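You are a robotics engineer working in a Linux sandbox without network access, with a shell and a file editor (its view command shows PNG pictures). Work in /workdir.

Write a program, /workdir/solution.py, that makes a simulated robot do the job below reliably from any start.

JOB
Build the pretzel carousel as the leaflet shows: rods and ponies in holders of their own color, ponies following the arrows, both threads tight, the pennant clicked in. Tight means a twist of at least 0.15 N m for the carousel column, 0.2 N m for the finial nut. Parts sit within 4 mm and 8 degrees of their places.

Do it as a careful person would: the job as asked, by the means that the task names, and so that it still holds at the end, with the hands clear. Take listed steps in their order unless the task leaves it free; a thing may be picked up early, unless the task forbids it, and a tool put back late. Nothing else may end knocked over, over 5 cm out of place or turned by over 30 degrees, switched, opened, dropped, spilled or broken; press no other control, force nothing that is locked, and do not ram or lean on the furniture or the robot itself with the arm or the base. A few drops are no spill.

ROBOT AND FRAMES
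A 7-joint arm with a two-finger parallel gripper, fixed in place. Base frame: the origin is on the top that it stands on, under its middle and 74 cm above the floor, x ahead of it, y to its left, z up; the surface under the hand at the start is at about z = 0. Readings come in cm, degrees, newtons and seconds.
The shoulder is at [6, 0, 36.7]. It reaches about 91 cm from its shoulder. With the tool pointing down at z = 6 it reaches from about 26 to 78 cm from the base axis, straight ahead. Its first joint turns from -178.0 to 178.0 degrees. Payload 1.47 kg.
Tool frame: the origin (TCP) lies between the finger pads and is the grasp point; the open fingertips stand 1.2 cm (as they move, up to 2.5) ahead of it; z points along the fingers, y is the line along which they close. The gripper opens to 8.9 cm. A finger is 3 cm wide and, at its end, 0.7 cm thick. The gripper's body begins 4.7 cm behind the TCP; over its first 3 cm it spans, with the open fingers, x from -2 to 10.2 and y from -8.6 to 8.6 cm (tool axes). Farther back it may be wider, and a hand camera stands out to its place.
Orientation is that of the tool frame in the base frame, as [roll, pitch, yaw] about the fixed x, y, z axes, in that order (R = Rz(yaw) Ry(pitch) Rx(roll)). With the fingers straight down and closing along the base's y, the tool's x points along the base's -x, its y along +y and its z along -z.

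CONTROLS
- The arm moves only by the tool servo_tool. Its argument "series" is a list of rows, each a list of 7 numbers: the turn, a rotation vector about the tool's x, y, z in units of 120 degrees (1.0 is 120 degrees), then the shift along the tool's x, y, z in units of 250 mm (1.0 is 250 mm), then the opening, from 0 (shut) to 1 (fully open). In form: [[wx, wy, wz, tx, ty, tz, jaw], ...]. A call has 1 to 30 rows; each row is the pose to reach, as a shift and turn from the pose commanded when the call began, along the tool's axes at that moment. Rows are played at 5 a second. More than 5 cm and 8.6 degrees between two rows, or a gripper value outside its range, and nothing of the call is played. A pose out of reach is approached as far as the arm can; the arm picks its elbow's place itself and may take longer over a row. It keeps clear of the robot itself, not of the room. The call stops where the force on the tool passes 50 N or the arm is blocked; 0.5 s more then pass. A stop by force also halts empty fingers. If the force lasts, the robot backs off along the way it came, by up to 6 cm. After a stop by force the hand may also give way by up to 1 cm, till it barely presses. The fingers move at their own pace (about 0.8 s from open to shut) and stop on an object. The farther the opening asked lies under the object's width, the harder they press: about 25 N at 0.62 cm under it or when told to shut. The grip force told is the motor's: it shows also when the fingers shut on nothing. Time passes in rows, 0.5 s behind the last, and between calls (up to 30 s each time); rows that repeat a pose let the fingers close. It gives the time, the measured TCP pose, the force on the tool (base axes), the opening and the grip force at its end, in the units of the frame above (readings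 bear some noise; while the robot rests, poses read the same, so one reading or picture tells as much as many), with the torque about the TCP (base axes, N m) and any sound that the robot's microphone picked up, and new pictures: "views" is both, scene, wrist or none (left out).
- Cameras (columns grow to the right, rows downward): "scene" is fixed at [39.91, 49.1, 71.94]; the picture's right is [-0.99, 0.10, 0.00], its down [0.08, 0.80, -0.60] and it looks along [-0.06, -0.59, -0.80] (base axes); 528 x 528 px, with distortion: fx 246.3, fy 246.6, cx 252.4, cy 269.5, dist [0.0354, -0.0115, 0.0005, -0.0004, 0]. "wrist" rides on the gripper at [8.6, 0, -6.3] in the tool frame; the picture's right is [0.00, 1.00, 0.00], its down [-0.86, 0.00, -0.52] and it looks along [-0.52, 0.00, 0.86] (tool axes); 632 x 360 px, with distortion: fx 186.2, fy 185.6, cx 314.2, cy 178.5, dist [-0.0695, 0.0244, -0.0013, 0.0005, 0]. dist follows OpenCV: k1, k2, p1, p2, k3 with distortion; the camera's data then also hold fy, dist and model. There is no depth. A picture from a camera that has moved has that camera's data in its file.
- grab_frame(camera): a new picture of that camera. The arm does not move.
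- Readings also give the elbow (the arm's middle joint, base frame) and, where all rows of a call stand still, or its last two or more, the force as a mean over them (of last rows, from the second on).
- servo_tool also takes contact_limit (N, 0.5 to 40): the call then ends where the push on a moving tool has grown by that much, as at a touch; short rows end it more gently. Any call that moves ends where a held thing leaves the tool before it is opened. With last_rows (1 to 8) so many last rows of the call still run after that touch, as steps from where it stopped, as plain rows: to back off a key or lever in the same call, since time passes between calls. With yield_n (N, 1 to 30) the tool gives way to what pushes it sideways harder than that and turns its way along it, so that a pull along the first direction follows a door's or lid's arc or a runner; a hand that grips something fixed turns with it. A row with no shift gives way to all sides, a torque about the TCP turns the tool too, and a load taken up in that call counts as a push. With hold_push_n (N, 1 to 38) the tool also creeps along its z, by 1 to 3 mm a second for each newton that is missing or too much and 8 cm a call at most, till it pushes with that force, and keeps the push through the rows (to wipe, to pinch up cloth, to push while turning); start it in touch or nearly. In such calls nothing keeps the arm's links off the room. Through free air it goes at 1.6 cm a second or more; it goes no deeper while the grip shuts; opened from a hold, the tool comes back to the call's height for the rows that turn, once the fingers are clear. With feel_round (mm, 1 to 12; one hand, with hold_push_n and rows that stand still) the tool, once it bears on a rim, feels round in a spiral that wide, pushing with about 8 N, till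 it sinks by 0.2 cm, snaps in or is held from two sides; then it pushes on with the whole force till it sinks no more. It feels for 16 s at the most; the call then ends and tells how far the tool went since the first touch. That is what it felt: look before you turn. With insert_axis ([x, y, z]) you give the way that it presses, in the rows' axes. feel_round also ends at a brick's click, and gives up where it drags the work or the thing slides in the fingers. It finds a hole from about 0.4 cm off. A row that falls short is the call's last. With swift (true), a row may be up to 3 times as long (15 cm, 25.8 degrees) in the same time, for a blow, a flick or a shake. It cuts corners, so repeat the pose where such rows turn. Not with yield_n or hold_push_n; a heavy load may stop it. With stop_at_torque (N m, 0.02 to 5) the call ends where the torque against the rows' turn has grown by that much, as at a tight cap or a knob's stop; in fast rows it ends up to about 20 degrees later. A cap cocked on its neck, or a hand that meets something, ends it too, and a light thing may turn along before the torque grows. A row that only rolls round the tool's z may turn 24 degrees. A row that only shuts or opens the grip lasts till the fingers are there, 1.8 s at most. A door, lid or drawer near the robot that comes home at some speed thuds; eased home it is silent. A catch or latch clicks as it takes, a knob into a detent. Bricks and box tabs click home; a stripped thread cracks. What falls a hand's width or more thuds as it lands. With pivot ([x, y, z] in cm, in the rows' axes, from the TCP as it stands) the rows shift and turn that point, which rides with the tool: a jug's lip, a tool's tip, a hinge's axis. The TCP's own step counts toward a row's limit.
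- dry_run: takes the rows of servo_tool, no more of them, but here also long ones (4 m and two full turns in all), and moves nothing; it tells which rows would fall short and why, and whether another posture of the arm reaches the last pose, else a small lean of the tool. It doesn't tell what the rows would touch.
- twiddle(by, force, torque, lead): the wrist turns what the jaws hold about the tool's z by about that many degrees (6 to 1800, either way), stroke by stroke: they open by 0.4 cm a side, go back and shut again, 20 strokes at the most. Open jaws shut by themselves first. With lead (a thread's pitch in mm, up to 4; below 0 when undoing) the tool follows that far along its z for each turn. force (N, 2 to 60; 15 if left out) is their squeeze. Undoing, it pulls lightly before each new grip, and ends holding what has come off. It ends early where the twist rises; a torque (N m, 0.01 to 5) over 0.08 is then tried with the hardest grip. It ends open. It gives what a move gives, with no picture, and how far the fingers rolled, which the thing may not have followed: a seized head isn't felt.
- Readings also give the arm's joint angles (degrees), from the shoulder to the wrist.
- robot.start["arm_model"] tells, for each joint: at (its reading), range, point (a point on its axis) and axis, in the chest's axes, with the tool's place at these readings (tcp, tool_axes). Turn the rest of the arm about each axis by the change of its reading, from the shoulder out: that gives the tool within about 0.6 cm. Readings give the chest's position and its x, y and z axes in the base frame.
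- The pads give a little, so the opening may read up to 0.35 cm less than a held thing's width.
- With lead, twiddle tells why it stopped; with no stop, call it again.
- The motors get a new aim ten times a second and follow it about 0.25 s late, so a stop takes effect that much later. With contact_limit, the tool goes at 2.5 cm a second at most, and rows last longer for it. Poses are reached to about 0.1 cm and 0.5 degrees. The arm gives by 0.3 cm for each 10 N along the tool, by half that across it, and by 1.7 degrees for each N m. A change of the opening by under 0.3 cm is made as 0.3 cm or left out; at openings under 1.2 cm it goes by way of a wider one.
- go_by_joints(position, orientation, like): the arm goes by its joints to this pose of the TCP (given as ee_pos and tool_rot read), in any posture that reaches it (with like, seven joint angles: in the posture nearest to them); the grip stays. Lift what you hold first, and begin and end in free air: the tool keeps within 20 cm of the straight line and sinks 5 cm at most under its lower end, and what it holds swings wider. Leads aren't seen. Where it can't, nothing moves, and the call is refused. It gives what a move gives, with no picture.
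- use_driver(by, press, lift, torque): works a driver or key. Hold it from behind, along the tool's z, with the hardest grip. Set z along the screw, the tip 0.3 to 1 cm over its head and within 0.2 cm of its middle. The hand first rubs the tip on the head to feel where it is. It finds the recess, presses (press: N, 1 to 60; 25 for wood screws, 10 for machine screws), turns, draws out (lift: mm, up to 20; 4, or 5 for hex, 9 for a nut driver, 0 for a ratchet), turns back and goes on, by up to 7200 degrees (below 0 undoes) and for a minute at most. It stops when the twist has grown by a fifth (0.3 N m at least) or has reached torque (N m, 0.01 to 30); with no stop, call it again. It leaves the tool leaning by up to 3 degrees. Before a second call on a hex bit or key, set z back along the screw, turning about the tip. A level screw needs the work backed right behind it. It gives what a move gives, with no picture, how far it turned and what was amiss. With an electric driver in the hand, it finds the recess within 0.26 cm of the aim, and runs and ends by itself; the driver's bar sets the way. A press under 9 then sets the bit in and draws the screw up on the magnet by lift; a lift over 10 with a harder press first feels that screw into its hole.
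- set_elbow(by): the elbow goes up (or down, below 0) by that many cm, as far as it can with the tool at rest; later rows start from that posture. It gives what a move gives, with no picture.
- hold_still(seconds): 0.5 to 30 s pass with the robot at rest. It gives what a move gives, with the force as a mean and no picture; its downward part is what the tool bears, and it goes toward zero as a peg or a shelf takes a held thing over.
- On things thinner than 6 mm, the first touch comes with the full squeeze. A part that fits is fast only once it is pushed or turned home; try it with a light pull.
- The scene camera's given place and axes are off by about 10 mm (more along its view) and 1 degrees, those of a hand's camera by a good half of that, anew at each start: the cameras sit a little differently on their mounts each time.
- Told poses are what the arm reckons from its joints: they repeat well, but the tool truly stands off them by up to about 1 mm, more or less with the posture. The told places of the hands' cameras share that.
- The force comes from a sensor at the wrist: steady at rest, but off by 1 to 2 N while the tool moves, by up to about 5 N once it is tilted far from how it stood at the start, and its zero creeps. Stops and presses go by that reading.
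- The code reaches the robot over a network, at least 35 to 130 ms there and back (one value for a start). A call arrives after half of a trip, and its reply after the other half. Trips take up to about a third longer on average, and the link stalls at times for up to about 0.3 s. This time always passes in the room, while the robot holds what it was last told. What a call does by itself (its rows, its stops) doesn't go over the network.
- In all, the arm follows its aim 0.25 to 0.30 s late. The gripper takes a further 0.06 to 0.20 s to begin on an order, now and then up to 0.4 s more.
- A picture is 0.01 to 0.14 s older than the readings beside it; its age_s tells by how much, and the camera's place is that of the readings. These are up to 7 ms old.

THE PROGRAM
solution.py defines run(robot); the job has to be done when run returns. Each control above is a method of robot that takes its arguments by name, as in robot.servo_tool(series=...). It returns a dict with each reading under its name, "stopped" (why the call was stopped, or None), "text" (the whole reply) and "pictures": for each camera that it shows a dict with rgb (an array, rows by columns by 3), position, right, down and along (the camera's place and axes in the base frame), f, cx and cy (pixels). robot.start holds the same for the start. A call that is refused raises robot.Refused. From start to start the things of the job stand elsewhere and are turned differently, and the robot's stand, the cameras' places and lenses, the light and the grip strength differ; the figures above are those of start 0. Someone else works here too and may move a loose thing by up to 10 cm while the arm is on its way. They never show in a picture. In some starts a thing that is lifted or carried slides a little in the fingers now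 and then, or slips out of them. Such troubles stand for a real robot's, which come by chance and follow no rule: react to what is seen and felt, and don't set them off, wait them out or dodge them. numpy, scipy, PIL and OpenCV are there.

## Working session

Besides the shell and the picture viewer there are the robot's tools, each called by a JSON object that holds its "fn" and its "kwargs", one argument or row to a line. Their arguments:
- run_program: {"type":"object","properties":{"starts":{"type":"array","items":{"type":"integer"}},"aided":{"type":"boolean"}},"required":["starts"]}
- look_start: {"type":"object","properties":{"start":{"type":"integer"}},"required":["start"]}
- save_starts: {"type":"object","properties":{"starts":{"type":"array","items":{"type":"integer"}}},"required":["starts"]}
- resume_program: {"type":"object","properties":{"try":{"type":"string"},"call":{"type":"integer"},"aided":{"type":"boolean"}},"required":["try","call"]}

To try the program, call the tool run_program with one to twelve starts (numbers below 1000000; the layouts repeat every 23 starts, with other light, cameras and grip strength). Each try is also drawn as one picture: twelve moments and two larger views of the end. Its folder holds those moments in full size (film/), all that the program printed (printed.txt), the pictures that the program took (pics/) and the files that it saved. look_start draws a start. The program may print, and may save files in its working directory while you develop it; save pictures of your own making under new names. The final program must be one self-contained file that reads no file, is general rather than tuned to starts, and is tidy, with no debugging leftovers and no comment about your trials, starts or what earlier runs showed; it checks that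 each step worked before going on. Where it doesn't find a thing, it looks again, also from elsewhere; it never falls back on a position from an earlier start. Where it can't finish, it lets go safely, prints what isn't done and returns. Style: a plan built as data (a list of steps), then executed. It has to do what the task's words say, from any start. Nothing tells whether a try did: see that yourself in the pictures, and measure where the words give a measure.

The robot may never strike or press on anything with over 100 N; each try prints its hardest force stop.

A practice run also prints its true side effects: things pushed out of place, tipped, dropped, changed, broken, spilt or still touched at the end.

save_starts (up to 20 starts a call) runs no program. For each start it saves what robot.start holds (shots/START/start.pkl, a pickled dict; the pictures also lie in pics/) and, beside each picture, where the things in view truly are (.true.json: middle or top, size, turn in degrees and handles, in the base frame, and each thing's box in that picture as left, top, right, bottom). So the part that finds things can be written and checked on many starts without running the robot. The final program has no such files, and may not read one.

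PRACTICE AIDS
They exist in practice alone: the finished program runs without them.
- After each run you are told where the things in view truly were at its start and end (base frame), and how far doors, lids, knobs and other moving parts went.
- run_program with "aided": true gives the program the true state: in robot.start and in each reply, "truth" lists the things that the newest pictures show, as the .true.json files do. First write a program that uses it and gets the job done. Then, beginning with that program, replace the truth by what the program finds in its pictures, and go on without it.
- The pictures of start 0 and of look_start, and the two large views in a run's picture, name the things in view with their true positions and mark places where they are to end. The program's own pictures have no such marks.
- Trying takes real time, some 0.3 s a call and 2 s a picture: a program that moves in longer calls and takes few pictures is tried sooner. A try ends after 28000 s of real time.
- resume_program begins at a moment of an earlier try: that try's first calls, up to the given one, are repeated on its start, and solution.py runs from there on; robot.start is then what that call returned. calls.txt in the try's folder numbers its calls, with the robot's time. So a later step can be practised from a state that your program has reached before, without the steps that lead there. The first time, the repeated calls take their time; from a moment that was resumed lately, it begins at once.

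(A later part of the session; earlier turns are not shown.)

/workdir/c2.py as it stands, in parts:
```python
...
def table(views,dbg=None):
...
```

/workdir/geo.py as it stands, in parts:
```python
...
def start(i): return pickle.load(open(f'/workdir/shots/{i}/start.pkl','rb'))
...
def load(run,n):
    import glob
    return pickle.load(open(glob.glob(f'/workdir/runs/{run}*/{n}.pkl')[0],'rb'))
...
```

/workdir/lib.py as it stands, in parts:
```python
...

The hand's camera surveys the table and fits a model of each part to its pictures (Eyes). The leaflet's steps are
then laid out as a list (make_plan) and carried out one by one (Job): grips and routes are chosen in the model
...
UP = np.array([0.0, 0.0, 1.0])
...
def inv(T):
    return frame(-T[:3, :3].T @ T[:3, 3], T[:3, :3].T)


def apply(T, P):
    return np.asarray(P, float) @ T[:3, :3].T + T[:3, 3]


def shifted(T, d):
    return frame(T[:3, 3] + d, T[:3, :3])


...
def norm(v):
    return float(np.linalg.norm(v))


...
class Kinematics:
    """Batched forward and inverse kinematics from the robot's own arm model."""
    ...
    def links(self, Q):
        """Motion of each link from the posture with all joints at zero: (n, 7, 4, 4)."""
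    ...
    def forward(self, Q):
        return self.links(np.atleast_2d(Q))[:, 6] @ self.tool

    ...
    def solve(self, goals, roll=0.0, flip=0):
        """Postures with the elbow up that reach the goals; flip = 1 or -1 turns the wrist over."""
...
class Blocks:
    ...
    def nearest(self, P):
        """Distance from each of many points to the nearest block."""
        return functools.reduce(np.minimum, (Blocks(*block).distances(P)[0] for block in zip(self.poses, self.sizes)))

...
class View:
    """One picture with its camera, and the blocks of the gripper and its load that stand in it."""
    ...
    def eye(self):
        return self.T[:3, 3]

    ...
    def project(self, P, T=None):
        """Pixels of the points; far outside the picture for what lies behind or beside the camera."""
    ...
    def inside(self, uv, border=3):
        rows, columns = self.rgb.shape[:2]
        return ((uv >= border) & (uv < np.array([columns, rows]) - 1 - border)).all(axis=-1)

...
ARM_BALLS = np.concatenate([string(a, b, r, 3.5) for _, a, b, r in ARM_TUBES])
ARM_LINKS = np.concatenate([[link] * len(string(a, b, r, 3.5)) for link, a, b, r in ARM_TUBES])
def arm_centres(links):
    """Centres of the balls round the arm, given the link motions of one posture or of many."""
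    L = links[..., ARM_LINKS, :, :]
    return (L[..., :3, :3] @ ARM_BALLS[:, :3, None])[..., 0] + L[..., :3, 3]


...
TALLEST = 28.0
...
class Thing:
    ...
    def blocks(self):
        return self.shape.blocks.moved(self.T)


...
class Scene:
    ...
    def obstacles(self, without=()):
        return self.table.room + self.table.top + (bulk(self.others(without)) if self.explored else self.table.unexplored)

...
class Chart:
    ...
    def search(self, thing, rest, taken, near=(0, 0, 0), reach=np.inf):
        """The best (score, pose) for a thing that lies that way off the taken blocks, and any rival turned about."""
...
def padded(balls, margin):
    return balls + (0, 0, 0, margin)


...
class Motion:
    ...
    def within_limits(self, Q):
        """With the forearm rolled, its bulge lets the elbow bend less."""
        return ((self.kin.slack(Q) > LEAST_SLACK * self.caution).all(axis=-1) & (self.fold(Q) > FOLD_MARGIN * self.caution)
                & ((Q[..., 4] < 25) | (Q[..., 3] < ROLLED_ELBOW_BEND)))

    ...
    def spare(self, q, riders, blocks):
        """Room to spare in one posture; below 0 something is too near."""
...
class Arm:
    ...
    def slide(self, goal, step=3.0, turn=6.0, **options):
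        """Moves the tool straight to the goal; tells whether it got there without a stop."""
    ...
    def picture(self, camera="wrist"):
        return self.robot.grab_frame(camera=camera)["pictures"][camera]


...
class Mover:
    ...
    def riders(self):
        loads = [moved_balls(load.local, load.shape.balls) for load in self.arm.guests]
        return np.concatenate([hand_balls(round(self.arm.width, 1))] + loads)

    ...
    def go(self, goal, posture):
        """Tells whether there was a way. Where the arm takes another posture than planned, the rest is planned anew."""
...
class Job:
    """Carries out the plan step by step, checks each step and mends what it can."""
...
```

View /workdir/v/a.png

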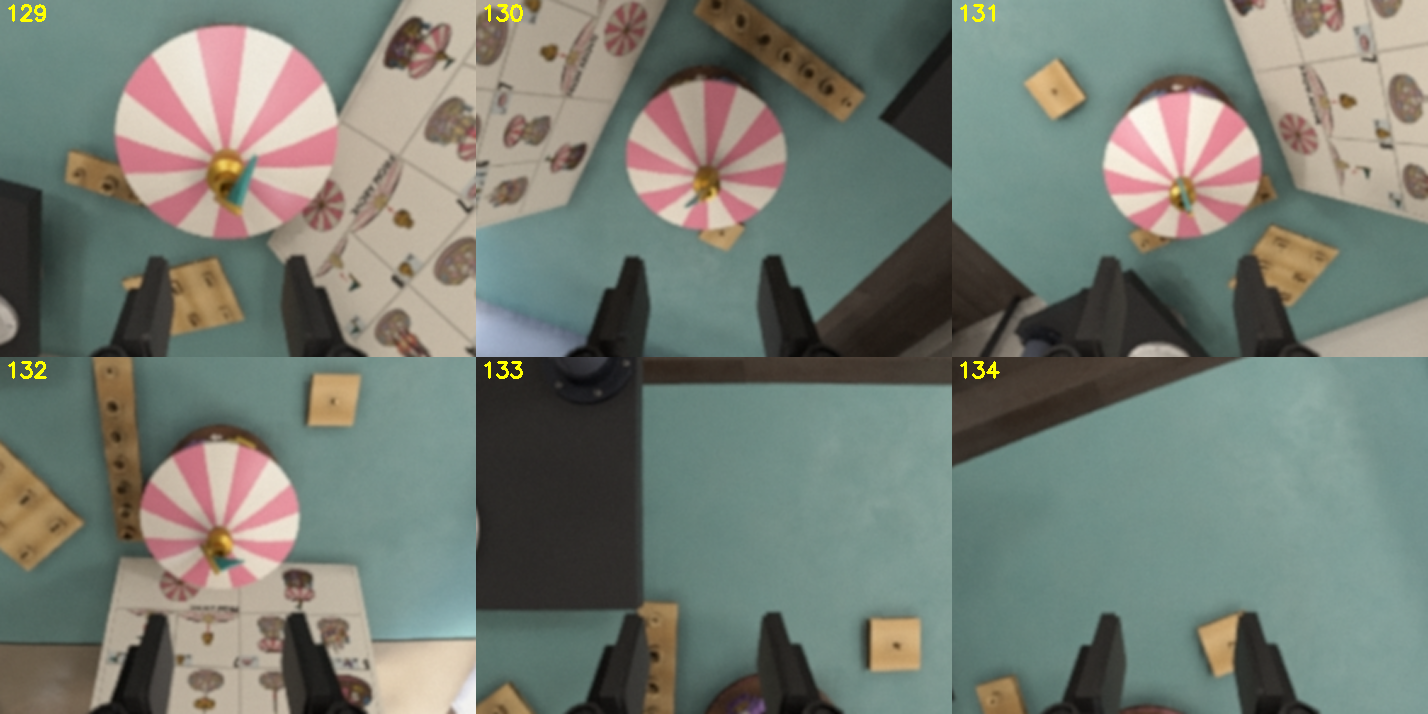

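```bash
cd /workdir && grep -n -B7 -A4 "leant" runs/047_start1034/log.txt | sed -E 's/ t [0-9.]+//; s/ T \[[^]]*\]//; s/, /,/g' | cut -c1-200; grep -l "leant" runs/0*/log.txt | tr '\n' ' '
```

```text
1589-676 pic p152
1590-   fit yellow pony  n65 m0.71 [-0.04  0.07 -0.01] [-0.  -0.   0.5] | err [-0.09 -0.06] z0 1.0/1.0 tilt 1 dyaw -0.5
1591-677 servo {'contact_limit': 7.0} n5 d11.30 dq3 32 [21.85,-27.97,8.95] [-179.9,14.9,146.5] F [2.1,-0.4,0.3] w 6.49 q [-89,16,7,150,-114,-10,-114]
1592-678 pic p153
1593-   fit yellow pony  n69 m0.88 [ 0.04  0.02 -0.01] [-0.   0.   1.4] | err [-0.05 -0.04] z0 1.0/1.0 tilt 1 dyaw 0.9
1594-679 servo {'contact_limit': 7.0} n2 d1.90 dq3 19 [21.93,-27.92,7.05] [-179.8,14.9,147.6] F [2.4,-0.1,0.2] w 6.49 q [-108,23,26,149,-118,-2,-114]
1595-680 servo {'contact_limit': 4.0} n5 d1.60 dq3 6 [22.79,-27.1,5.73] [-179.4,15.1,148.3] F [2.0,-0.6,0.0] w 6.49 q [-112,27,32,149,-124,3,-108]
1596:    ['the forearm leant on something,up to 68 N','stopped in row 5: the arm was blocked (forearm on something outside)']
1597-## seat the yellow pony: the fingers don't get round the yellow pony [2438s]
1598-681 servo  n3 d1.82 dq3 -6 [21.91,-28.03,7.01] [-179.4,15.1,148.3] F [2.6,-0.1,0.1] w 6.49 q [-108,23,27,149,-119,-2,-113]
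1599-682 servo  n13 d13.20 dq3 -64 [21.89,-28.06,20.25] [-179.5,15.1,148.2] F [2.2,0.0,0.3] w 6.49 q [-34,0,-37,139,-161,-30,-55]
1600-683 pic p154
--
1805-738 pic p167
1806-   fit blue pony  n65 m0.85 [-0.    0.   -0.01] [-0.  -0.   0.5] | err [-0.06 -0.04] z0 1.0/1.0 tilt 0 dyaw -0.4
1807-739 servo {'contact_limit': 7.0} n5 d11.30 dq3 35 [21.84,-28.09,8.97] [180.0,14.9,146.7] F [2.4,-0.6,0.4] w 6.49 q [-88,16,5,151,-107,-10,-121]
1808-740 pic p168
1809-   fit blue pony  n69 m0.83 [ 0.02  0.03 -0.02] [-0.   0.   1.1] | err [-0.04 -0.01] z0 1.0/1.0 tilt 0 dyaw 0.7
1810-741 servo {'contact_limit': 7.0} n2 d1.90 dq3 22 [21.89,-28.12,7.07] [-179.9,14.9,147.8] F [2.3,-0.3,0.5] w 6.45 q [-109,23,27,150,-115,-2,-118]
1811-742 servo {'contact_limit': 4.0} n6 d1.60 dq3 7 [22.74,-27.3,5.97] [-179.1,15.1,148.3] F [1.9,-0.9,0.3] w 6.49 q [-114,26,34,149,-121,4,-111]
1812:    ['the forearm leant on something,up to 56 N','stopped in row 6: the arm was blocked (forearm on something outside)']
1813-## seat the blue pony: the fingers don't get round the blue pony [2570s]
1814-743 servo  n3 d1.56 dq3 -5 [21.93,-28.1,7.02] [-179.1,15.1,148.3] F [2.1,-0.4,0.2] w 6.49 q [-111,23,29,149,-117,-1,-116]
1815-744 servo  n13 d13.20 dq3 -69 [21.97,-28.07,20.29] [-179.0,15.2,148.4] F [2.4,-0.3,0.2] w 6.49 q [-30,0,-40,139,-162,-30,-53]
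1816-745 pic p169
runs/005_start21/log.txt runs/016_start21/log.txt runs/032_start22/log.txt runs/035_start3/log.txt runs/047_start1031/log.txt runs/047_start1034/log.txt 
```

```bash
cd /workdir && cat src/a_kin.py | sed -n 60,158p; cat src/e_table.py; cat t_self.py | head -40
```

```text
def turn_between(A, B):
    """Angle between two frames, in degrees."""
    return math.degrees(math.acos(np.clip((np.trace(A[:3, :3].T @ B[:3, :3]) - 1) / 2, -1, 1)))


def twist(x):
    """Frame from a shift and a rotation vector in degrees."""
    return frame(x[:3], Rotation.from_rotvec(x[3:], degrees=True).as_matrix())


def untwist(T):
    return np.r_[T[:3, 3], Rotation.from_matrix(T[:3, :3]).as_rotvec(degrees=True)]


def hand_pose(p, side, lean=0.0):
    """Tool frame at p. The camera stands toward the heading 'side'; lean > 0 tips the hand toward it."""
    return frame(p, rot("z", side) @ rot("y", lean) @ np.diag([1.0, -1.0, -1.0]))


# ---------------------------------------------------------------- kinematics

class Kinematics:
    """Batched forward and inverse kinematics from the robot's own arm model."""

    def __init__(self, start):
        model = start["arm_model"]
        chest = np.array(start["chest position"], float)
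        self.limits = np.array(model["range"], float)
        self.axes = np.array(model["axis"], float)
        self.axes /= np.linalg.norm(self.axes, axis=1, keepdims=True)
        self.points = np.array(model["point"], float) + chest
        u, _, vt = np.linalg.svd(np.array(model["tool_axes"], float).T)
        self.tool = frame(np.array(model["tcp"], float) + chest, u @ vt)
        links = self.links(-np.array([model["at"]], float))[0]
        self.axes = np.einsum("jab,jb->ja", links[:, :3, :3], self.axes)
        self.points = np.einsum("jab,jb->ja", links[:, :3, :3], self.points) + links[:, :3, 3]
        self.tool = links[6] @ self.tool
        self.shoulder = self.points[0]

    def links(self, Q):
        """Motion of each link from the posture with all joints at zero: (n, 7, 4, 4)."""
        a = np.radians(Q)[..., None, None]
        K = np.cross(np.eye(3)[None], self.axes[:, None, :])
        R = np.eye(3) + np.sin(a) * K + (1 - np.cos(a)) * (K @ K)
        T = np.zeros((len(Q), 7, 4, 4))
        T[..., :3, :3] = R
        T[..., :3, 3] = self.points - (R @ self.points[..., None])[..., 0]
        T[..., 3, 3] = 1
        for j in range(1, 7):
            T[:, j] = T[:, j - 1] @ T[:, j]
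        return T

    def forward(self, Q):
        return self.links(np.atleast_2d(Q))[:, 6] @ self.tool

    def refine(self, Q, goals, rounds=14):
        """Newton steps toward the goals with the upper arm's roll (joint 3) held; gives postures and success."""
        Q = np.array(Q, float)
        free = [0, 1, 3, 4, 5, 6]
        error = np.zeros(len(Q))
        todo = np.arange(len(Q))
        for _ in range(rounds):
            L = self.links(Q[todo])
            T = L[:, 6] @ self.tool
            G = goals[todo]
            e = np.c_[G[:, :3, 3] - T[:, :3, 3],
                      20 * Rotation.from_matrix(G[:, :3, :3] @ T[:, :3, :3].transpose(0, 2, 1)).as_rotvec()]
            error[todo] = np.linalg.norm(e, axis=1)
            left = error[todo] > 0.02
            if not left.any():
                break
            todo, L, T, e = todo[left], L[left], T[left], e[left]
            w = (L[..., :3, :3] @ self.axes[..., None])[..., 0]
            o = (L[..., :3, :3] @ self.points[..., None])[..., 0] + L[..., :3, 3]
            J = np.concatenate([np.cross(w, T[:, None, :3, 3] - o), 20 * w], axis=2)[:, free]
            step = np.linalg.solve(J @ J.transpose(0, 2, 1) + 0.5 * np.eye(6), J @ e[..., None])[..., 0]
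            step *= np.minimum(1, 0.6 / (np.abs(step).max(axis=1, keepdims=True) + 1e-9))
            Q[np.ix_(todo, free)] += np.degrees(step)
        return Q, error < 0.05

    def solve(self, goals, roll=0.0, flip=0):
        """Postures with the elbow up that reach the goals; flip = 1 or -1 turns the wrist over."""
        goals = np.asarray(goals)
        d = goals[:, :3, 3] - 18 * goals[:, :3, 2] - self.shoulder
        Q = np.tile([0.0, 15.0, roll, 110.0, 150.0 * flip, -50.0 if flip else 55.0, 0.0], (len(goals), 1))
        Q[:, 0] = np.degrees(np.arctan2(d[:, 1], d[:, 0])) - roll
        M = self.forward(Q)[:, :3, :3].transpose(0, 2, 1) @ goals[:, :3, :3]
        Q[:, 6] = np.degrees(np.arctan2(M[:, 1, 0] - M[:, 0, 1], M[:, 0, 0] + M[:, 1, 1]))
        Q, ok = self.refine(Q, goals, 25)
        Q[:, [0, 1, 4, 5, 6]] = wrap(Q[:, [0, 1, 4, 5, 6]])
        return Q, ok

    def slack(self, Q):
        """Degrees left to each joint's nearer limit."""
        return np.minimum(Q - self.limits[:, 0], self.limits[:, 1] - Q)


# ---------------------------------------------------------------- the table and the room

TALLEST = 28.0


def grid(xs, ys, z=0.0):
    return np.stack(np.meshgrid(xs, ys, [z], indexing="ij"), axis=-1)[:, :, 0]


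class Table:
    """The teal top as a rectangle, x along its length. Its ends count as walls, its far side as a full bench."""

    def __init__(self, views):
        cells = grid(np.arange(-130.0, 131), np.arange(-130.0, 131))
        teal, seen = np.zeros((2,) + cells.shape[:2], np.uint8)
        for view in views:
            uv = view.project(cells)
            shown = view.inside(uv) & (np.linalg.norm(cells - view.eye, axis=-1) < 3 * view.eye[2])
            teal |= shown & is_teal(sample(tones(cv2.GaussianBlur(view.smooth, (0, 0), 1.0)), uv))
            seen |= shown
        count, labels, stats, _ = cv2.connectedComponentsWithStats(cv2.morphologyEx(teal, cv2.MORPH_OPEN, None))
        if count < 2 or stats[1:, 4].max() < 1500:
            raise Trouble("the table top is not in view")
        main = 1 + np.argmax(stats[1:, 4])
        away = cv2.distanceTransform((labels != main).astype(np.uint8), cv2.DIST_L2, 3)
        top = np.isin(labels, [k for k in range(1, count) if stats[k, 4] > 60 and away[labels == k].min() < 25])
        rim = top & (cv2.erode(top.astype(np.uint8), None) == 0)
        true_edge = cv2.erode(seen, None, iterations=2)[rim] > 0

        def support(yaw):
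            q = (cells[rim] @ rot("z", yaw))[:, :2]
            return np.exp(-(np.minimum(q - q.min(axis=0), q.max(axis=0) - q).min(axis=1)[true_edge] / 2) ** 2).sum()

        yaw = max(np.arange(0, 90, 0.5), key=support)
        extent = np.ptp(cells[rim] @ rot("z", yaw), axis=0)
        yaw += 90 * (extent[1] > extent[0])
        q = cells[rim] @ rot("z", yaw)
        self.T = frame(rot("z", yaw) @ (q.min(axis=0) + q.max(axis=0)) / 2, rot("z", yaw))
        self.half = np.ptp(q, axis=0)[:2] / 2
        x, y = self.half
        self.top = box(-x, x, -y, y, -10, 0, self.T)
        self.unexplored = box(-x, x, -y, y, 0, TALLEST, self.T)
        far = -np.sign(inv(self.T)[1, 3])
        self.room = STAND + box(-x, x, far * y, far * (y + 80), -10, TALLEST, self.T)
        for s in (-1, 1):
            self.room += box(s * (x - 2), s * (x + 80), -200, 200, -10, 200, self.T)

    def inset(self, P):
        """How far points lie inside the table's edges."""
        return (self.half - np.abs(apply(inv(self.T), P)[..., :2])).min(axis=-1)


import sys,glob,pickle,re,numpy as np
sys.path.insert(0,'/workdir')
from lib import *
st=pickle.load(open('runs/029_start3/start.pkl','rb')); kin=Kinematics(st); print(kin.limits)
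def gaps(q):
    L=kin.links(np.array([q],float))[0]; a=arm_balls(L); out=[]
    for l in (3,4,5):
        row=[]
        for t in (0,1,2):
            A,B=a[ARM_LINKS==l],a[ARM_LINKS==t]
            row.append((np.linalg.norm(A[:,None,:3]-B[:,:3],axis=2)-A[:,3:]-B[:,3]).min())
        out.append(row+[STAND.gap(a[ARM_LINKS==l],20)])
    return np.round(np.array(out).ravel()[[0,1,4,5,6,7,8,9,10,11]],1)
print('3-0 3-1 4-0 4-1 4-2 4-st 5-0 5-1 5-2 5-st')
Q=set()
for f in glob.glob('runs/*/log.txt'):
    L=open(f).read().split('\n')
    for i,l in enumerate(L):
        m=re.search(r' q (\[.*?\])',l)
        if m:
            q=tuple(eval(m.group(1))); Q.add(q)
            if i+1<len(L) and 'body' in L[i+1]: print('BLOCK',f[5:16],q,gaps(q))
print('start3',gaps([-83,-6,49,170.3,61,-7,152]))
Q=[q for q in Q if q[3]>160]; G=np.array([gaps(q) for q in Q])
for c in range(10):
    k=np.argsort(G[:,c])[:2]
    for i in k: print(c,Q[i],G[i])
```

```bash
cd /workdir && cat > t_drift.py <<'E'
import sys,glob,pickle,re,ast,numpy as np
sys.path.insert(0,'/workdir')
from lib import *
st=pickle.load(open('runs/047_start1034/start.pkl','rb')); kin=Kinematics(st); print(kin.limits.T)
D=[]
for f in sorted(glob.glob('runs/04[1-7]*/log.txt')):
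    last=None; L=open(f).read().split('\n')
    for i,l in enumerate(L):
        m=re.search(r' q (\[.*?\])',l)
        if not m: continue
        q=np.array(ast.literal_eval(m[1]),float)
        d=re.search(r' n(\d+) d([\d.]+) ',l)
        if d and last is not None and float(d[2])>6 and 'stopped' not in L[i+1] and 'out of' not in L[i+1]: D.append((last,q,float(d[2]),f[5:-8]+':'+l.split()[0],'contact' in l))
        last=q
pickle.dump(D,open('drift.pkl','wb')); print(len(D))
A=np.array([d[0] for d in D]); B=np.array([d[1] for d in D]); TA,TB=kin.forward(A),kin.forward(B)
def jac(Q):
    L=kin.links(Q); T=L[:,6]@kin.tool
    w=(L[...,:3,:3]@kin.axes[...,None])[...,0]; o=(L[...,:3,:3]@kin.points[...,None])[...,0]+L[...,:3,3]
    return T,np.concatenate([np.cross(w,T[:,None,:3,3]-o),20*w],axis=2)
def sim(W=np.ones(7),n=14):
    Q=A.copy(); rv=Rotation.from_matrix(TB[:,:3,:3]@TA[:,:3,:3].transpose(0,2,1)).as_rotvec()
    for s in list(np.linspace(0,1,n+1)[1:])+[1,1]:
        p=TA[:,:3,3]+s*(TB-TA)[:,:3,3]; R=Rotation.from_rotvec(rv*s).as_matrix()@TA[:,:3,:3]
        T,J=jac(Q); J=J*W[:,None]
        e=np.c_[p-T[:,:3,3],20*Rotation.from_matrix(R@T[:,:3,:3].transpose(0,2,1)).as_rotvec()]
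        Q+=np.degrees(W*np.linalg.solve(J@J.transpose(0,2,1)+0.1*np.eye(7),J@e[...,None])[...,0])
    return Q
def rep(name,Q):
    e=np.abs(Q-B)[:,2]; print(name,np.round(np.percentile(e,[50,90,97,99,99.7,100]),1)); return e
rep('held',A); Q=sim(); e=rep('minnorm',Q)
for i in np.argsort(-np.abs(A-B)[:,2])[:25]: print(D[i][3],D[i][2],A[i].astype(int),B[i].astype(int),Q[i].round().astype(int))
E
python3 t_drift.py
```

```text
[[-175. -116. -175.   -3. -175.  -95. -175.]
 [ 175.  118.  175.  181.  175.  178.  175.]]
2730
held [  1.    7.   26.   65.7  86.8 119. ]
minnorm [  0.5   1.5   4.2   6.2  24.3 156.1]
041_start231:469 10.7 [ 46   0 -21 171  88 -37 -15] [ 141  -54 -140  167   45  -82   -3] [ 29  38 -16 174  30 -53  41]
041_start234:341 8.41 [-36  27   6 175  12 -55  22] [  48   64 -100  172  -68  -64  105] [-34 -13  11 182  24 -21  16]
042_start247:354 10.8 [-104   21   23  148 -125    0  -87] [  -1    6  -74  142 -152  -25  -49] [ -18    4  -54  141 -160  -24  -40]
047_start1029:565 10.8 [-104   21   23  148 -124    0  -89] [  -4    6  -72  141 -151  -26  -50] [ -20    4  -54  140 -158  -25  -42]
047_start1029:295 10.8 [-105   21   24  148 -124    0  -89] [  -7    5  -67  141 -155  -25  -45] [ -24    3  -48  140 -161  -24  -38]
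047_start1029:378 10.8 [-105   21   24  148 -125    1  -88] [  -9    5  -65  141 -155  -25  -45] [ -14    4  -59  141 -157  -25  -42]
042_start247:447 10.8 [-106   21   24  148 -126    0  -89] [ -10    5  -64  141 -155  -25  -45] [ -20    4  -53  141 -159  -25  -41]
042_start248:424 12.0 [-106   21   15  146 -122   -1  -83] [ -13    8  -73  138 -153  -28  -41] [ -22    6  -62  137 -159  -27  -34]
042_start248:360 12.0 [-105   21   15  145 -123   -2  -83] [ -14    8  -72  138 -153  -28  -41] [ -16    7  -69  138 -155  -28  -39]
042_start247:280 10.8 [-106   21   25  148 -125    0  -89] [ -12    5  -61  141 -156  -25  -44] [ -22    4  -50  141 -159  -25  -40]
042_start247:401 10.8 [-105   21   24  148 -124    0  -90] [ -14    4  -60  141 -158  -25  -42] [ -22    3  -51  141 -160  -25  -39]
047_start1029:433 12.0 [-105   21   24  148 -124    0  -90] [ -14    2  -58  139 -164  -27  -36] [  -7    2  -65  139 -163  -27  -37]
047_start1029:623 12.0 [-103   21   22  148 -126   -1  -88] [ -14    2  -57  139 -164  -27  -35] [ -17    2  -53  139 -164  -27  -34]
042_start247:273 8.9 [ -12    4  -61  141 -156  -25  -43] [ -98   16   17  150 -116   -4  -97] [ -46   15  -34  160  -67  -17 -142]
047_start1029:426 10.1 [ -11    1  -59  139 -166  -26  -32] [ -98   15   16  151 -114   -4  -98] [ -91   13    9  152 -109   -5 -103]
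047_start1029:558 8.9 [ -14    4  -59  141 -158  -24  -41] [ -97   15   15  151 -114   -4  -98] [ -92   15   11  150 -119   -5  -92]
042_start240:541 19.29 [  -7   19    2  162 -126    1  120] [  69   41  -72  129 -127  -51  142] [  64   35  -65  128 -135  -46  149]
042_start247:347 8.9 [ -14    4  -58  141 -159  -25  -39] [ -97   15   15  150 -116   -4  -94] [ -90   15   10  148 -123   -5  -85]
042_start247:394 8.9 [ -15    4  -58  141 -158  -25  -41] [ -98   15   15  151 -114   -5  -99] [ -56   13  -26  162  -65  -15 -145]
047_start1029:371 8.9 [ -12    4  -61  141 -158  -25  -41] [ -94   15   12  151 -112   -5 -100] [ -59   13  -23  161  -67  -12 -144]
042_start247:495 12.0 [ -98   21   18  146 -130   -2  -82] [ -16    2  -55  139 -165  -26  -33] [ -24    2  -47  139 -166  -26  -32]
047_start1029:288 8.9 [ -17    3  -56  141 -159  -24  -40] [ -98   15   16  151 -114   -4  -98] [ -95   15   13  150 -117   -5  -94]
042_start248:260 12.0 [ -86   20   -5  146 -117   -8  -87] [ -10   12  -77  137 -149  -32  -45] [ -19    8  -65  136 -158  -30  -36]
041_start240:498 14.54 [  -8   19    2  162 -125    1  134] [  69   36  -69  138 -126  -42  153] [  72   40  -73  139 -121  -45  148]
042_start247:440 8.9 [ -14    4  -59  141 -158  -25  -41] [ -95   15   12  151 -113   -5 -100] [ -95   14   12  152 -108   -5 -106]
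```

```bash
cd /workdir && cat > t_x.py <<'E'
import sys; sys.path.insert(0,'/workdir')
import devrun,glob
from lib import *
def show(f,qs):
    j=devrun.load(f); kin=j.motion.kin
    for q in qs:
        q=np.array(q,float); arm=np.c_[arm_centres(kin.links(q[None])[0]),ARM_BALLS[:,3]]; m=ARM_LINKS>0
        out=[]
        for name,b in [('room',j.scene.table.room),('top',j.scene.table.top)]+[(str(t),t.blocks()) for t in j.scene.things]:
            g=b.nearest(arm[m,:3])-arm[m,3]; k=np.argmin(g)
            if g[k]<3: out.append((name,round(g[k],1),int(ARM_LINKS[m][k]),np.round(arm[m][k],0).tolist(),np.round(ARM_BALLS[m][k],0).tolist()))
        print(q,out)
show('runs/047_start1034/job0651.pkl',[[-89,16,7,150,-114,-10,-114],[-108,23,26,149,-118,-2,-114],[-112,27,32,149,-124,3,-108]])
show(sorted(glob.glob('runs/047_start1031/job04*.pkl'))[-1],[[67,37,-23,126,-149,-50,-17],[66,40,-21,126,-147,-48,-18],[65,42,-20,124,-146,-46,-20]])
E
python3 t_x.py; cat >> t_drift.py <<'E'
from scipy.optimize import minimize
ok=e<20
def loss(x): return np.mean(np.minimum(np.abs(sim(np.r_[1,np.exp(x)])-B)[ok,2],8))
print(loss(np.zeros(6))); r=minimize(loss,np.zeros(6),method='Powell',options=dict(maxfev=150,xtol=.05)); print(np.exp(r.x),r.fun); rep('w',sim(np.r_[1,np.exp(r.x)]))
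print('worst')
for i in np.argsort(-e)[:24]: print(D[i][3],D[i][2],A[i].astype(int),B[i].astype(int),Q[i].round().astype(int))
E
python3 t_drift.py | tail -28
```

```text
[ -89.   16.    7.  150. -114.  -10. -114.] [('room', np.float64(2.7), 3, [2.0, -24.0, 56.0, 5.0], [4.0, -6.0, 75.0, 5.0])]
[-108.   23.   26.  149. -118.   -2. -114.] [('room', np.float64(-0.6), 3, [-1.0, -25.0, 53.0, 5.0], [4.0, -6.0, 75.0, 5.0])]
[-112.   27.   32.  149. -124.    3. -108.] [('room', np.float64(-1.6), 3, [-1.0, -26.0, 52.0, 5.0], [4.0, -6.0, 75.0, 5.0])]
[  67.   37.  -23.  126. -149.  -50.  -17.] []
[  66.   40.  -21.  126. -147.  -48.  -18.] []
[  65.   42.  -20.  124. -146.  -46.  -20.] [('finial nut', np.float64(2.3), 5, [33.0, 30.0, 25.0, 4.0], [4.0, -1.0, 100.0, 4.0])]
0.7824794336151619
[0.99887098 1.0048418  0.99670379 0.99996513 0.98323155 0.99840258] 0.7803247320127786
w [  0.5   1.5   4.2   6.2  24.8 156.2]
worst
047_start1026:332 8.41 [ -37   19  -43  166  -59  -21 -148] [ -22   18  -57  141 -130  -27  -70] [-176   14   99  163  -44   12 -164]
041_start231:469 10.7 [ 46   0 -21 171  88 -37 -15] [ 141  -54 -140  167   45  -82   -3] [ 29  38 -16 174  30 -53  41]
041_start234:341 8.41 [-36  27   6 175  12 -55  22] [  48   64 -100  172  -68  -64  105] [-34 -13  11 182  24 -21  16]
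041_start239:302 6.9 [   2  -34  -59  169  -67   31 -124] [  38  -34 -102  160  -97   27 -103] [ -25    4  -25  170  -18   -9 -158]
042_start247:273 8.9 [ -12    4  -61  141 -156  -25  -43] [ -98   16   17  150 -116   -4  -97] [ -46   15  -34  160  -67  -17 -142]
041_start235:273 11.83 [ 95 -16   2 170 105 -26 -51] [116  26 -48 171  -3 -36  42] [ 79  19  -6 170  24 -38  15]
042_start247:394 8.9 [ -15    4  -58  141 -158  -25  -41] [ -98   15   15  151 -114   -5  -99] [ -56   13  -26  162  -65  -15 -145]
047_start1029:371 8.9 [ -12    4  -61  141 -158  -25  -41] [ -94   15   12  151 -112   -5 -100] [ -59   13  -23  161  -67  -12 -144]
043_start249:290 13.2 [  25   21  -28  158  -64  -20 -152] [  56    2  -50  137 -162  -30  -46] [  79    4  -75  138 -157  -31  -52]
042_start248:267 9.29 [ 92 -51 -58 168 116 -59 102] [ 75  -4 -62 165 131  -5  76] [ 97 -37 -85 175  80 -37 122]
042_start247:354 10.8 [-104   21   23  148 -125    0  -87] [  -1    6  -74  142 -152  -25  -49] [ -18    4  -54  141 -160  -24  -40]
047_start1029:295 10.8 [-105   21   24  148 -124    0  -89] [  -7    5  -67  141 -155  -25  -45] [ -24    3  -48  140 -161  -24  -38]
047_start1029:565 10.8 [-104   21   23  148 -124    0  -89] [  -4    6  -72  141 -151  -26  -50] [ -20    4  -54  140 -158  -25  -42]
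041_start234:319 6.91 [ -8  -7   0 172  75 -23 -24] [-30  18   5 176  19 -46  20] [-17  18  -9 176  14 -45  26]
042_start245:583 10.85 [ 71  16   0 148 118  -8  93] [ -7   3  69 138 164 -28  36] [  5   2  56 138 167 -28  33]
042_start248:260 12.0 [ -86   20   -5  146 -117   -8  -87] [ -10   12  -77  137 -149  -32  -45] [ -19    8  -65  136 -158  -30  -36]
042_start248:424 12.0 [-106   21   15  146 -122   -1  -83] [ -13    8  -73  138 -153  -28  -41] [ -22    6  -62  137 -159  -27  -34]
042_start247:447 10.8 [-106   21   24  148 -126    0  -89] [ -10    5  -64  141 -155  -25  -45] [ -20    4  -53  141 -159  -25  -41]
042_start247:280 10.8 [-106   21   25  148 -125    0  -89] [ -12    5  -61  141 -156  -25  -44] [ -22    4  -50  141 -159  -25  -40]
047_start1034:744 13.2 [-111   23   29  149 -117   -1 -116] [ -30    0  -40  139 -162  -30  -53] [ -40    0  -30  139 -162  -30  -53]
042_start247:401 10.8 [-105   21   24  148 -124    0  -90] [ -14    4  -60  141 -158  -25  -42] [ -22    3  -51  141 -160  -25  -39]
042_start247:495 12.0 [ -98   21   18  146 -130   -2  -82] [ -16    2  -55  139 -165  -26  -33] [ -24    2  -47  139 -166  -26  -32]
047_start1029:426 10.1 [ -11    1  -59  139 -166  -26  -32] [ -98   15   16  151 -114   -4  -98] [ -91   13    9  152 -109   -5 -103]
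042_start240:541 19.29 [  -7   19    2  162 -126    1  120] [  69   41  -72  129 -127  -51  142] [  64   35  -65  128 -135  -46  149]
```

```bash
cd /workdir && cat > t_x.py <<'E'
import sys; sys.path.insert(0,'/workdir')
import devrun,glob
from lib import *
j=devrun.load(sorted(glob.glob('runs/047_start1031/job04*.pkl'))[-1]); kin=j.motion.kin
for q in ([66,40,-21,126,-147,-48,-18],[65,42,-20,124,-146,-46,-20]):
    L=kin.links(np.array([q],float))[0]
    for l in (4,5): print(l,np.round(apply(inv(L[l]),apply(j.kit.nut.T,[(0,0,2.7),(0,0,0)])),1).tolist())
    for t in (j.kit.canopy,j.kit.nut,j.kit.leaflet):
        arm=np.c_[arm_centres(L),ARM_BALLS[:,3]]
        print(t,[round((t.blocks().nearest(arm[ARM_LINKS==l,:3])-arm[ARM_LINKS==l,3]).min(),1) for l in (3,4,5)])
print(j.kit.nut.T[:3,3],kin.points,kin.axes.round(2))
E
python3 t_x.py; ls runs/047_start1031/film runs/047_start1031/pics | head -24; grep -n "^49[5-9] " runs/047_start1031/calls.txt; cat t_ov.py | head -30
```

```text
4 [[3.5, -7.9, 104.7], [2.5, -8.1, 107.2]]
5 [[6.8, -7.9, 103.2], [8.0, -8.1, 105.6]]
canopy [np.float64(27.5), np.float64(6.9), np.float64(4.7)]
finial nut [np.float64(25.2), np.float64(7.8), np.float64(3.2)]
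leaflet [np.float64(34.4), np.float64(17.8), np.float64(19.1)]
4 [[3.1, -7.6, 103.7], [2.2, -7.7, 106.2]]
5 [[5.7, -7.6, 102.9], [6.9, -7.7, 105.3]]
canopy [np.float64(26.5), np.float64(6.0), np.float64(3.7)]
finial nut [np.float64(24.1), np.float64(7.1), np.float64(2.3)]
leaflet [np.float64(33.4), np.float64(17.1), np.float64(18.3)]
[32.27440643 35.91432108 18.80000218] [[ 5.99000000e+00 -1.00000000e-02  3.67000000e+01]
 [ 5.99000000e+00 -1.00000000e-02  3.67000000e+01]
 [ 5.98803743e+00 -5.17185354e-03  6.59997965e+01]
 [ 1.12378003e+01 -1.59228678e-02  6.60084040e+01]
 [ 3.49629991e+00 -1.26638754e-02  1.00260103e+02]
 [ 3.49629991e+00 -1.26638754e-02  1.00260103e+02]
 [-4.10909109e+00 -1.17917909e-02  1.09957939e+02]] [[ 0.  0.  1.]
 [ 0.  1.  0.]
 [-0. -0.  1.]
 [-0.  1.  0.]
 [-0. -0.  1.]
 [-0.  1.  0.]
 [ 0. -0.  1.]]
runs/047_start1031/film:
00_0s.png
01_48s.png
02_102s.png
03_133s.png
04_273s.png
05_381s.png
06_535s.png
07_734s.png
08_1020s.png
09_1225s.png
10_1448s.png
11_1677s.png

runs/047_start1031/pics:
000_scene.json
000_scene.png
000_wrist.json
000_wrist.png
003_wrist.json
003_wrist.png
006_wrist.json
006_wrist.png
008_wrist.json
495:495 1223.4 s servo_tool
496:496 1225.3 s servo_tool
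497:497 1226.7 s servo_tool
498:498 1228.0 s servo_tool
499:499 1231.0 s servo_tool
import sys; sys.path.insert(0,'/workdir')
from dv import *
import devrun
ims=[]
for a in sys.argv[1:]:
    r,s,ns=a.split(':'); d=rdir(r,s)[0]
    for n in ns.split(','):
        e=devrun.load(d+'/s%03d.pkl'%int(n)); v=pview(d+'/p%03d.pkl'%int(n),e.mount)
        t=e.arm.guests[0] if e.arm.guests else min([t for t in e.scene.things if not t.guests],key=lambda t:norm(t.T[:3,3]-e.arm.T[:3,3]))
        ims.append(overlay([t],v,400,pad=25,label=s+' '+n))
sheet(ims,4)
```

```bash
cd /workdir && cat > t_arm.py <<'E'
import sys; sys.path.insert(0,'/workdir')
import devrun,glob,pickle,re,ast
from lib import *
def frames(d):
    st=pickle.load(open(d+'/start.pkl','rb')); v=View(st['pictures']['scene']); kin=Kinematics(st); R=[]
    for l in open(d+'/log.txt'):
        m=re.search(r' t ([\d.]+) .* q (\[.*?\])',l)
        if m: R.append((float(m[1]),np.array(ast.literal_eval(m[2]),float)))
    for f in sorted(glob.glob(d+'/film/*.png')):
        t=float(re.search(r'_(\d+)s',f.split('/')[-1])[1]); k=np.searchsorted([r[0] for r in R],t)
        if 0<k<len(R): yield f,v,kin,R[k][1],np.abs(R[k][1]-R[k-1][1])[:6].max()
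ims=[]
for d in sorted(glob.glob('runs/047_start*')):
    for f,v,kin,q,mv in frames(d):
        if mv>3: continue
        L=kin.links(q[None])[0]; im=cv2.imread(f); s=im.shape[1]/v.smooth.shape[1]
        c=apply(L[4],(3.5,0,99.)); ax=L[4][:3,1]; sight=(c-v.eye)/norm(c-v.eye); uv=v.project(c[None])[0]*s
        if abs(ax@sight)>0.5 or min(uv)<40 or max(uv)>im.shape[1]-40: continue
        k=500/ (246*s*40/norm(c-v.eye)); M=np.array([[k,0,200-k*uv[0]],[0,k,200-k*uv[1]]]); out=cv2.warpAffine(im,M,(400,400),flags=cv2.INTER_CUBIC)
        mask=np.zeros((400,400),np.uint8)
        for p,r,l in zip(arm_centres(L),ARM_BALLS[:,3],ARM_LINKS):
            P=np.random.default_rng(0).normal(size=(300,3)); P=p+r*P/np.linalg.norm(P,axis=1,keepdims=True)
            cv2.fillConvexPoly(mask,cv2.convexHull((v.project(P)*s*k+M[:,2]).astype(np.int32)),1)
        cv2.drawContours(out,cv2.findContours(mask,1,1)[0],-1,(0,0,255),1)
        for y in range(-8,9,2):
            u=(v.project(apply(L[4],[(3.5,y,100.3)]))[0]*s*k+M[:,2]).astype(int); cv2.circle(out,tuple(map(int,u)),2,(255,0,0) if y<0 else (0,160,0),-1)
        cv2.putText(out,f[14:18]+f[23:-4],(3,15),0,.5,(0,255,255)); ims.append(out); print(f,q,mv,round(ax@sight,2))
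ims=ims[:8]
while len(ims)%4: ims.append(ims[0]*0)
cv2.imwrite('v/a.png',np.vstack([np.hstack(ims[i:i+4]) for i in range(0,len(ims),4)]))
E
python3 t_arm.py
```

```text
runs/047_start1026/film/02_128s.png [ 42.  -7.   2. 145. -18.  50. -54.] 1.0 0.02
runs/047_start1026/film/04_312s.png [ 19.  -4.  18. 152.   2.  32.  28.] 0.0 -0.42
runs/047_start1026/film/06_612s.png [ 21. -19.  -1. 165. -15.  62. -17.] 2.0 -0.44
runs/047_start1029/film/05_416s.png [ 28.  41.  -6. 116. -67.  35. 140.] 2.0 0.21
runs/047_start1034/film/04_355s.png [ 21.  -1.   4. 159. -82.  32. 140.] 0.0 0.28
```

View /workdir/v/a.png

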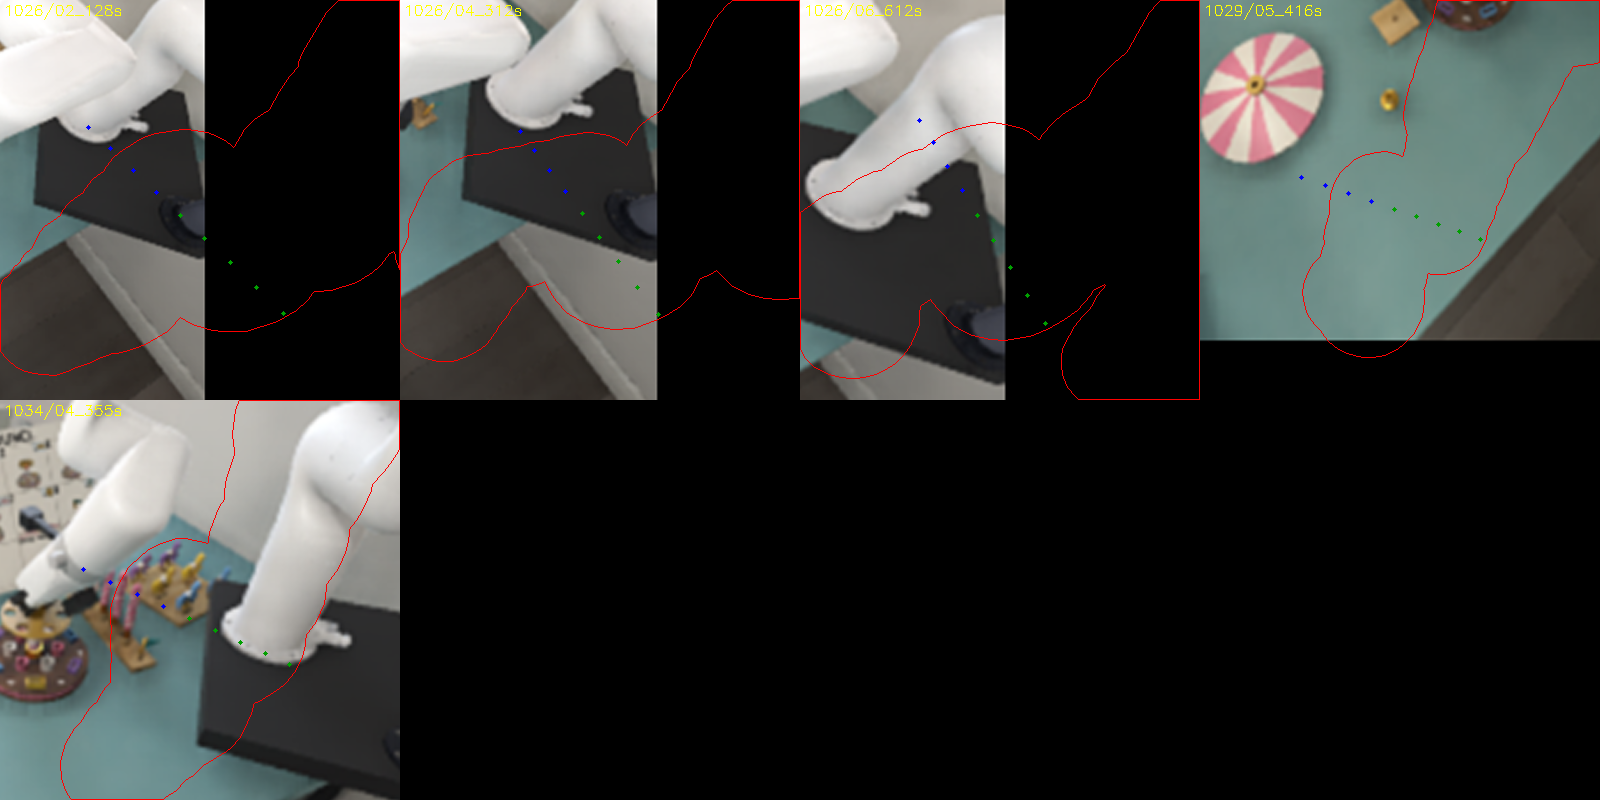

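```bash
cd /workdir && python3 -c "
import cv2,numpy as np
im=cv2.imread('runs/047_start1026/film/02_128s.png'); print(im.shape); c=np.flatnonzero(im.max(axis=(0,2))>0); print(c[0],c[-1])"
python3 - <<'E'
s=open('t_arm.py').read()
s=s.replace("im=cv2.imread(f); s=","im=cv2.imread(f); w=(im.shape[1]-im.shape[0])//2; im=im[:,w:im.shape[1]-w]; s=").replace("if mv>3","if mv>4").replace(">0.5 or",">0.6 or")
open('t_arm.py','w').write(s)
E
python3 t_arm.py
```

```text
(400, 640, 3)
120 519
runs/047_start1026/film/02_128s.png [ 42.  -7.   2. 145. -18.  50. -54.] 1.0 0.02
runs/047_start1026/film/04_312s.png [ 19.  -4.  18. 152.   2.  32.  28.] 0.0 -0.42
runs/047_start1026/film/06_612s.png [ 21. -19.  -1. 165. -15.  62. -17.] 2.0 -0.44
runs/047_start1026/film/10_1639s.png [  0. -14.  37. 149.  14.  43. 167.] 2.0 -0.55
runs/047_start1029/film/05_416s.png [ 28.  41.  -6. 116. -67.  35. 140.] 2.0 0.21
runs/047_start1034/film/04_355s.png [ 21.  -1.   4. 159. -82.  32. 140.] 0.0 0.28
```

View /workdir/v/a.png

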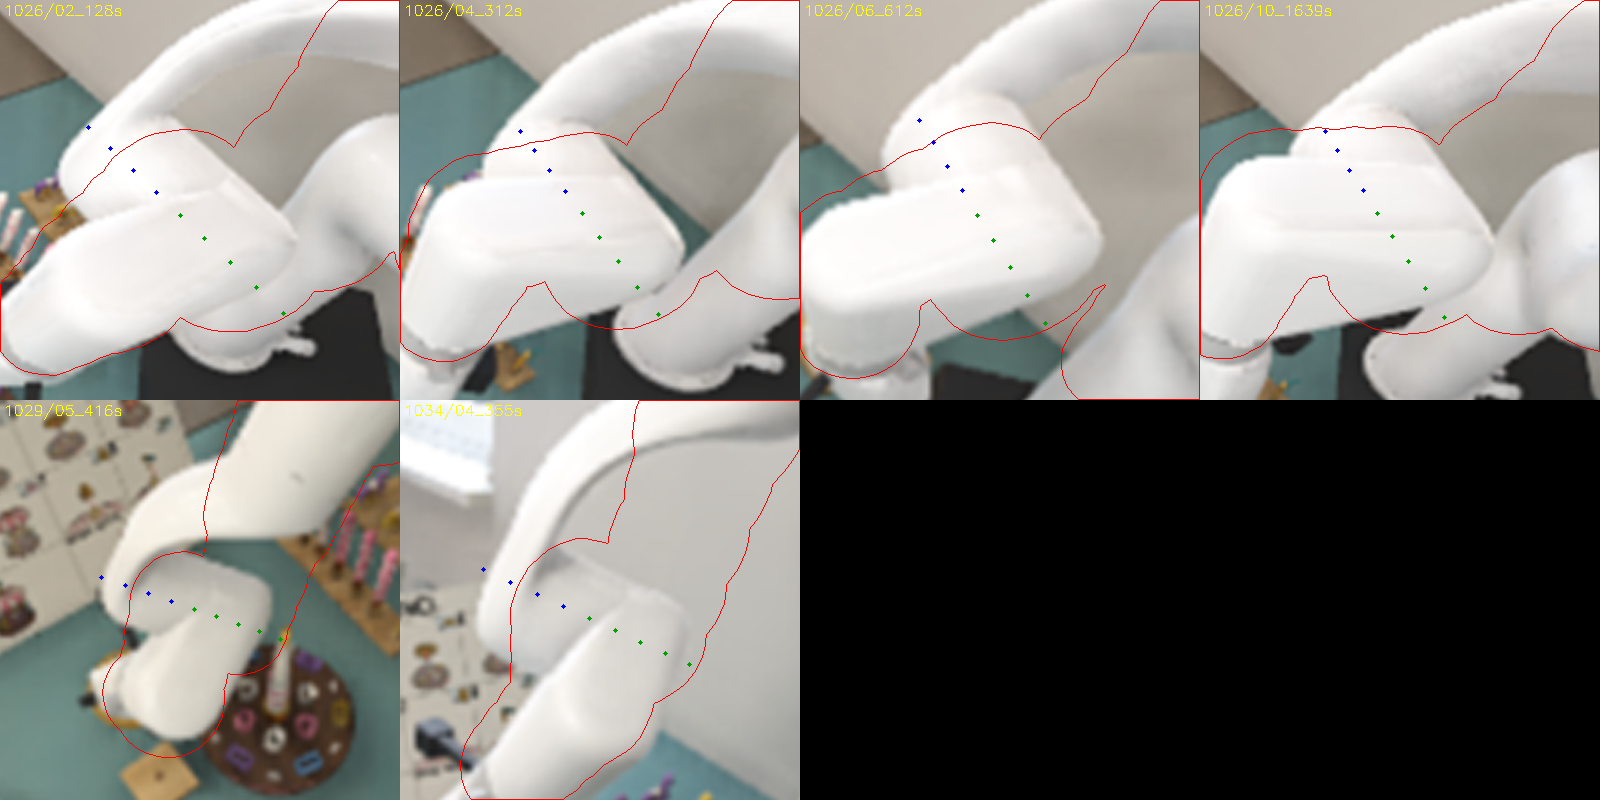

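```bash
cd /workdir && cat > solution.py <<'E'
import sys; sys.path.insert(0,'/workdir')
import pickle
from lib import *
def run(robot):
    j=Job(robot); j.arm.slide(shifted(j.arm.T, max(0, TALLEST + 8 - j.arm.T[2, 3]) * UP)); out=[]
    pickle.dump(dict(robot.start),open('start.pkl','wb'))
    v=View(robot.start['pictures']['scene']); kin=j.motion.kin; rng=np.random.default_rng(0); Q=[]
    blocks=j.scene.obstacles()
    while len(Q)<26:
        q=rng.uniform((-60,-10,-120,20,-150,-60,-10),(90,75,120,160,150,110,10)); L=kin.links(q[None])[0]; P=arm_centres(L)
        if not j.motion.within_limits(q[None])[0] or j.motion.spare(q,padded(j.mover.riders(),4),blocks)<3: continue
        if np.linalg.norm(np.r_[P,kin.forward(q)[:,:3,3]]-v.eye,axis=1).min()<25 or not v.inside(v.project(P[ARM_LINKS>=2])).all(): continue
        Q.append(q)
    while Q:
        q=Q.pop(int(np.argmin([norm(q-j.arm.joints) for q in Q])))
        try: j.mover.go(kin.forward(q)[0],q)
        except Trouble as e: print(e)
        out.append((j.arm.joints,j.arm.picture('scene')))
    pickle.dump(out,open('arm.pkl','wb'))
E
```

```text
(no output)
```

{"fn": "run_program", "kwargs": {
  "starts": [1025],
  "aided": true
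}}

```text
start 1025: the program crashed; ended at 2 s after 1 calls; force stops 0; side effects: none; picture: runs/048_start1025/film.png
truly, at the start (base frame, cm): carousel base middle [40.3, 28.1, 2.1], turned 101.0 degrees; rod guide middle [19.8, 29.6, 1.0], turned 22.0 degrees; pink pretzel rod middle [57.2, 11.8, 7.4], turned 179.0 degrees; white pretzel rod middle [57.5, 23.2, 7.4], turned 179.0 degrees; pink pretzel rod middle [57.3, 15.6, 7.4], turned 179.0 degrees; white pretzel rod middle [57.6, 27.0, 7.4], turned 179.0 degrees; pink pretzel rod middle [57.4, 19.4, 7.4], turned 179.0 degrees; white pretzel rod middle [57.7, 30.8, 7.4], turned 179.0 degrees; blue pony middle [68.9, 19.0, 4.0], turned -10.0 degrees; yellow pony middle [69.9, 24.9, 4.0], turned -10.0 degrees; purple pony middle [70.9, 30.8, 4.0], turned -10.0 degrees; blue pony middle [77.3, 17.5, 4.0], turned -10.0 degrees; yellow pony middle [78.3, 23.4, 4.0], turned -10.0 degrees; purple pony middle [79.3, 29.4, 4.0], turned -10.0 degrees; striped canopy middle [-2.1, 30.9, 2.9], turned -43.0 degrees; carousel column middle [44.3, 6.4, 1.1], turned -133.0 degrees
truly, at the end (base frame, cm): carousel base middle [40.3, 28.1, 2.1], turned 101.0 degrees; rod guide middle [19.8, 29.6, 1.0], turned 22.0 degrees; pink pretzel rod middle [57.2, 11.8, 7.4], turned 179.0 degrees; white pretzel rod middle [57.5, 23.2, 7.4], turned 179.0 degrees; pink pretzel rod middle [57.3, 15.6, 7.4], turned 179.0 degrees; white pretzel rod middle [57.6, 27.0, 7.4], turned 179.0 degrees; pink pretzel rod middle [57.4, 19.4, 7.4], turned 179.0 degrees; white pretzel rod middle [57.7, 30.8, 7.4], turned 179.0 degrees; blue pony middle [68.9, 19.0, 4.0], turned -10.0 degrees; yellow pony middle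 [69.9, 24.9, 4.0], turned -10.0 degrees; purple pony middle [70.9, 30.8, 4.0], turned -10.0 degrees; blue pony middle [77.3, 17.5, 4.0], turned -10.0 degrees; yellow pony middle [78.3, 23.4, 4.0], turned -10.0 degrees; purple pony middle [79.3, 29.4, 4.0], turned -10.0 degrees; striped canopy middle [-2.1, 30.9, 2.9], turned -43.0 degrees; carousel column middle [44.3, 6.4, 1.1], turned -133.0 degrees
Traceback (most recent call last):
  File "solution.py", line 11, in run
    if not j.motion.within_limits(q[None])[0] or j.motion.spare(q,padded(j.mover.riders(),4),blocks)<3: continue
                                                                         ^^^^^^^
AttributeError: 'Job' object has no attribute 'mover'
```

```bash
cd /workdir && sed -i 's/j\.mover/j.hands.mover/g; s/blocks)<3/blocks)<1.5/' solution.py && cat > t_x.py <<'E'
import pickle,time,types,lib
s=open('solution.py').read().replace("j.arm.slide(shifted(j.arm.T, max(0, TALLEST + 8 - j.arm.T[2, 3]) * UP)); ","").replace("pickle.dump(dict(robot.start),open('start.pkl','wb'))","").split("    while Q:")[0]+"    print(np.round(Q))"
exec(s); t=time.time(); run(types.SimpleNamespace(start=pickle.load(open('runs/047_start1025/start.pkl','rb')))); print(time.time()-t)
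E
timeout 100 python3 t_x.py | tail -8
```

```text
(no output)
```

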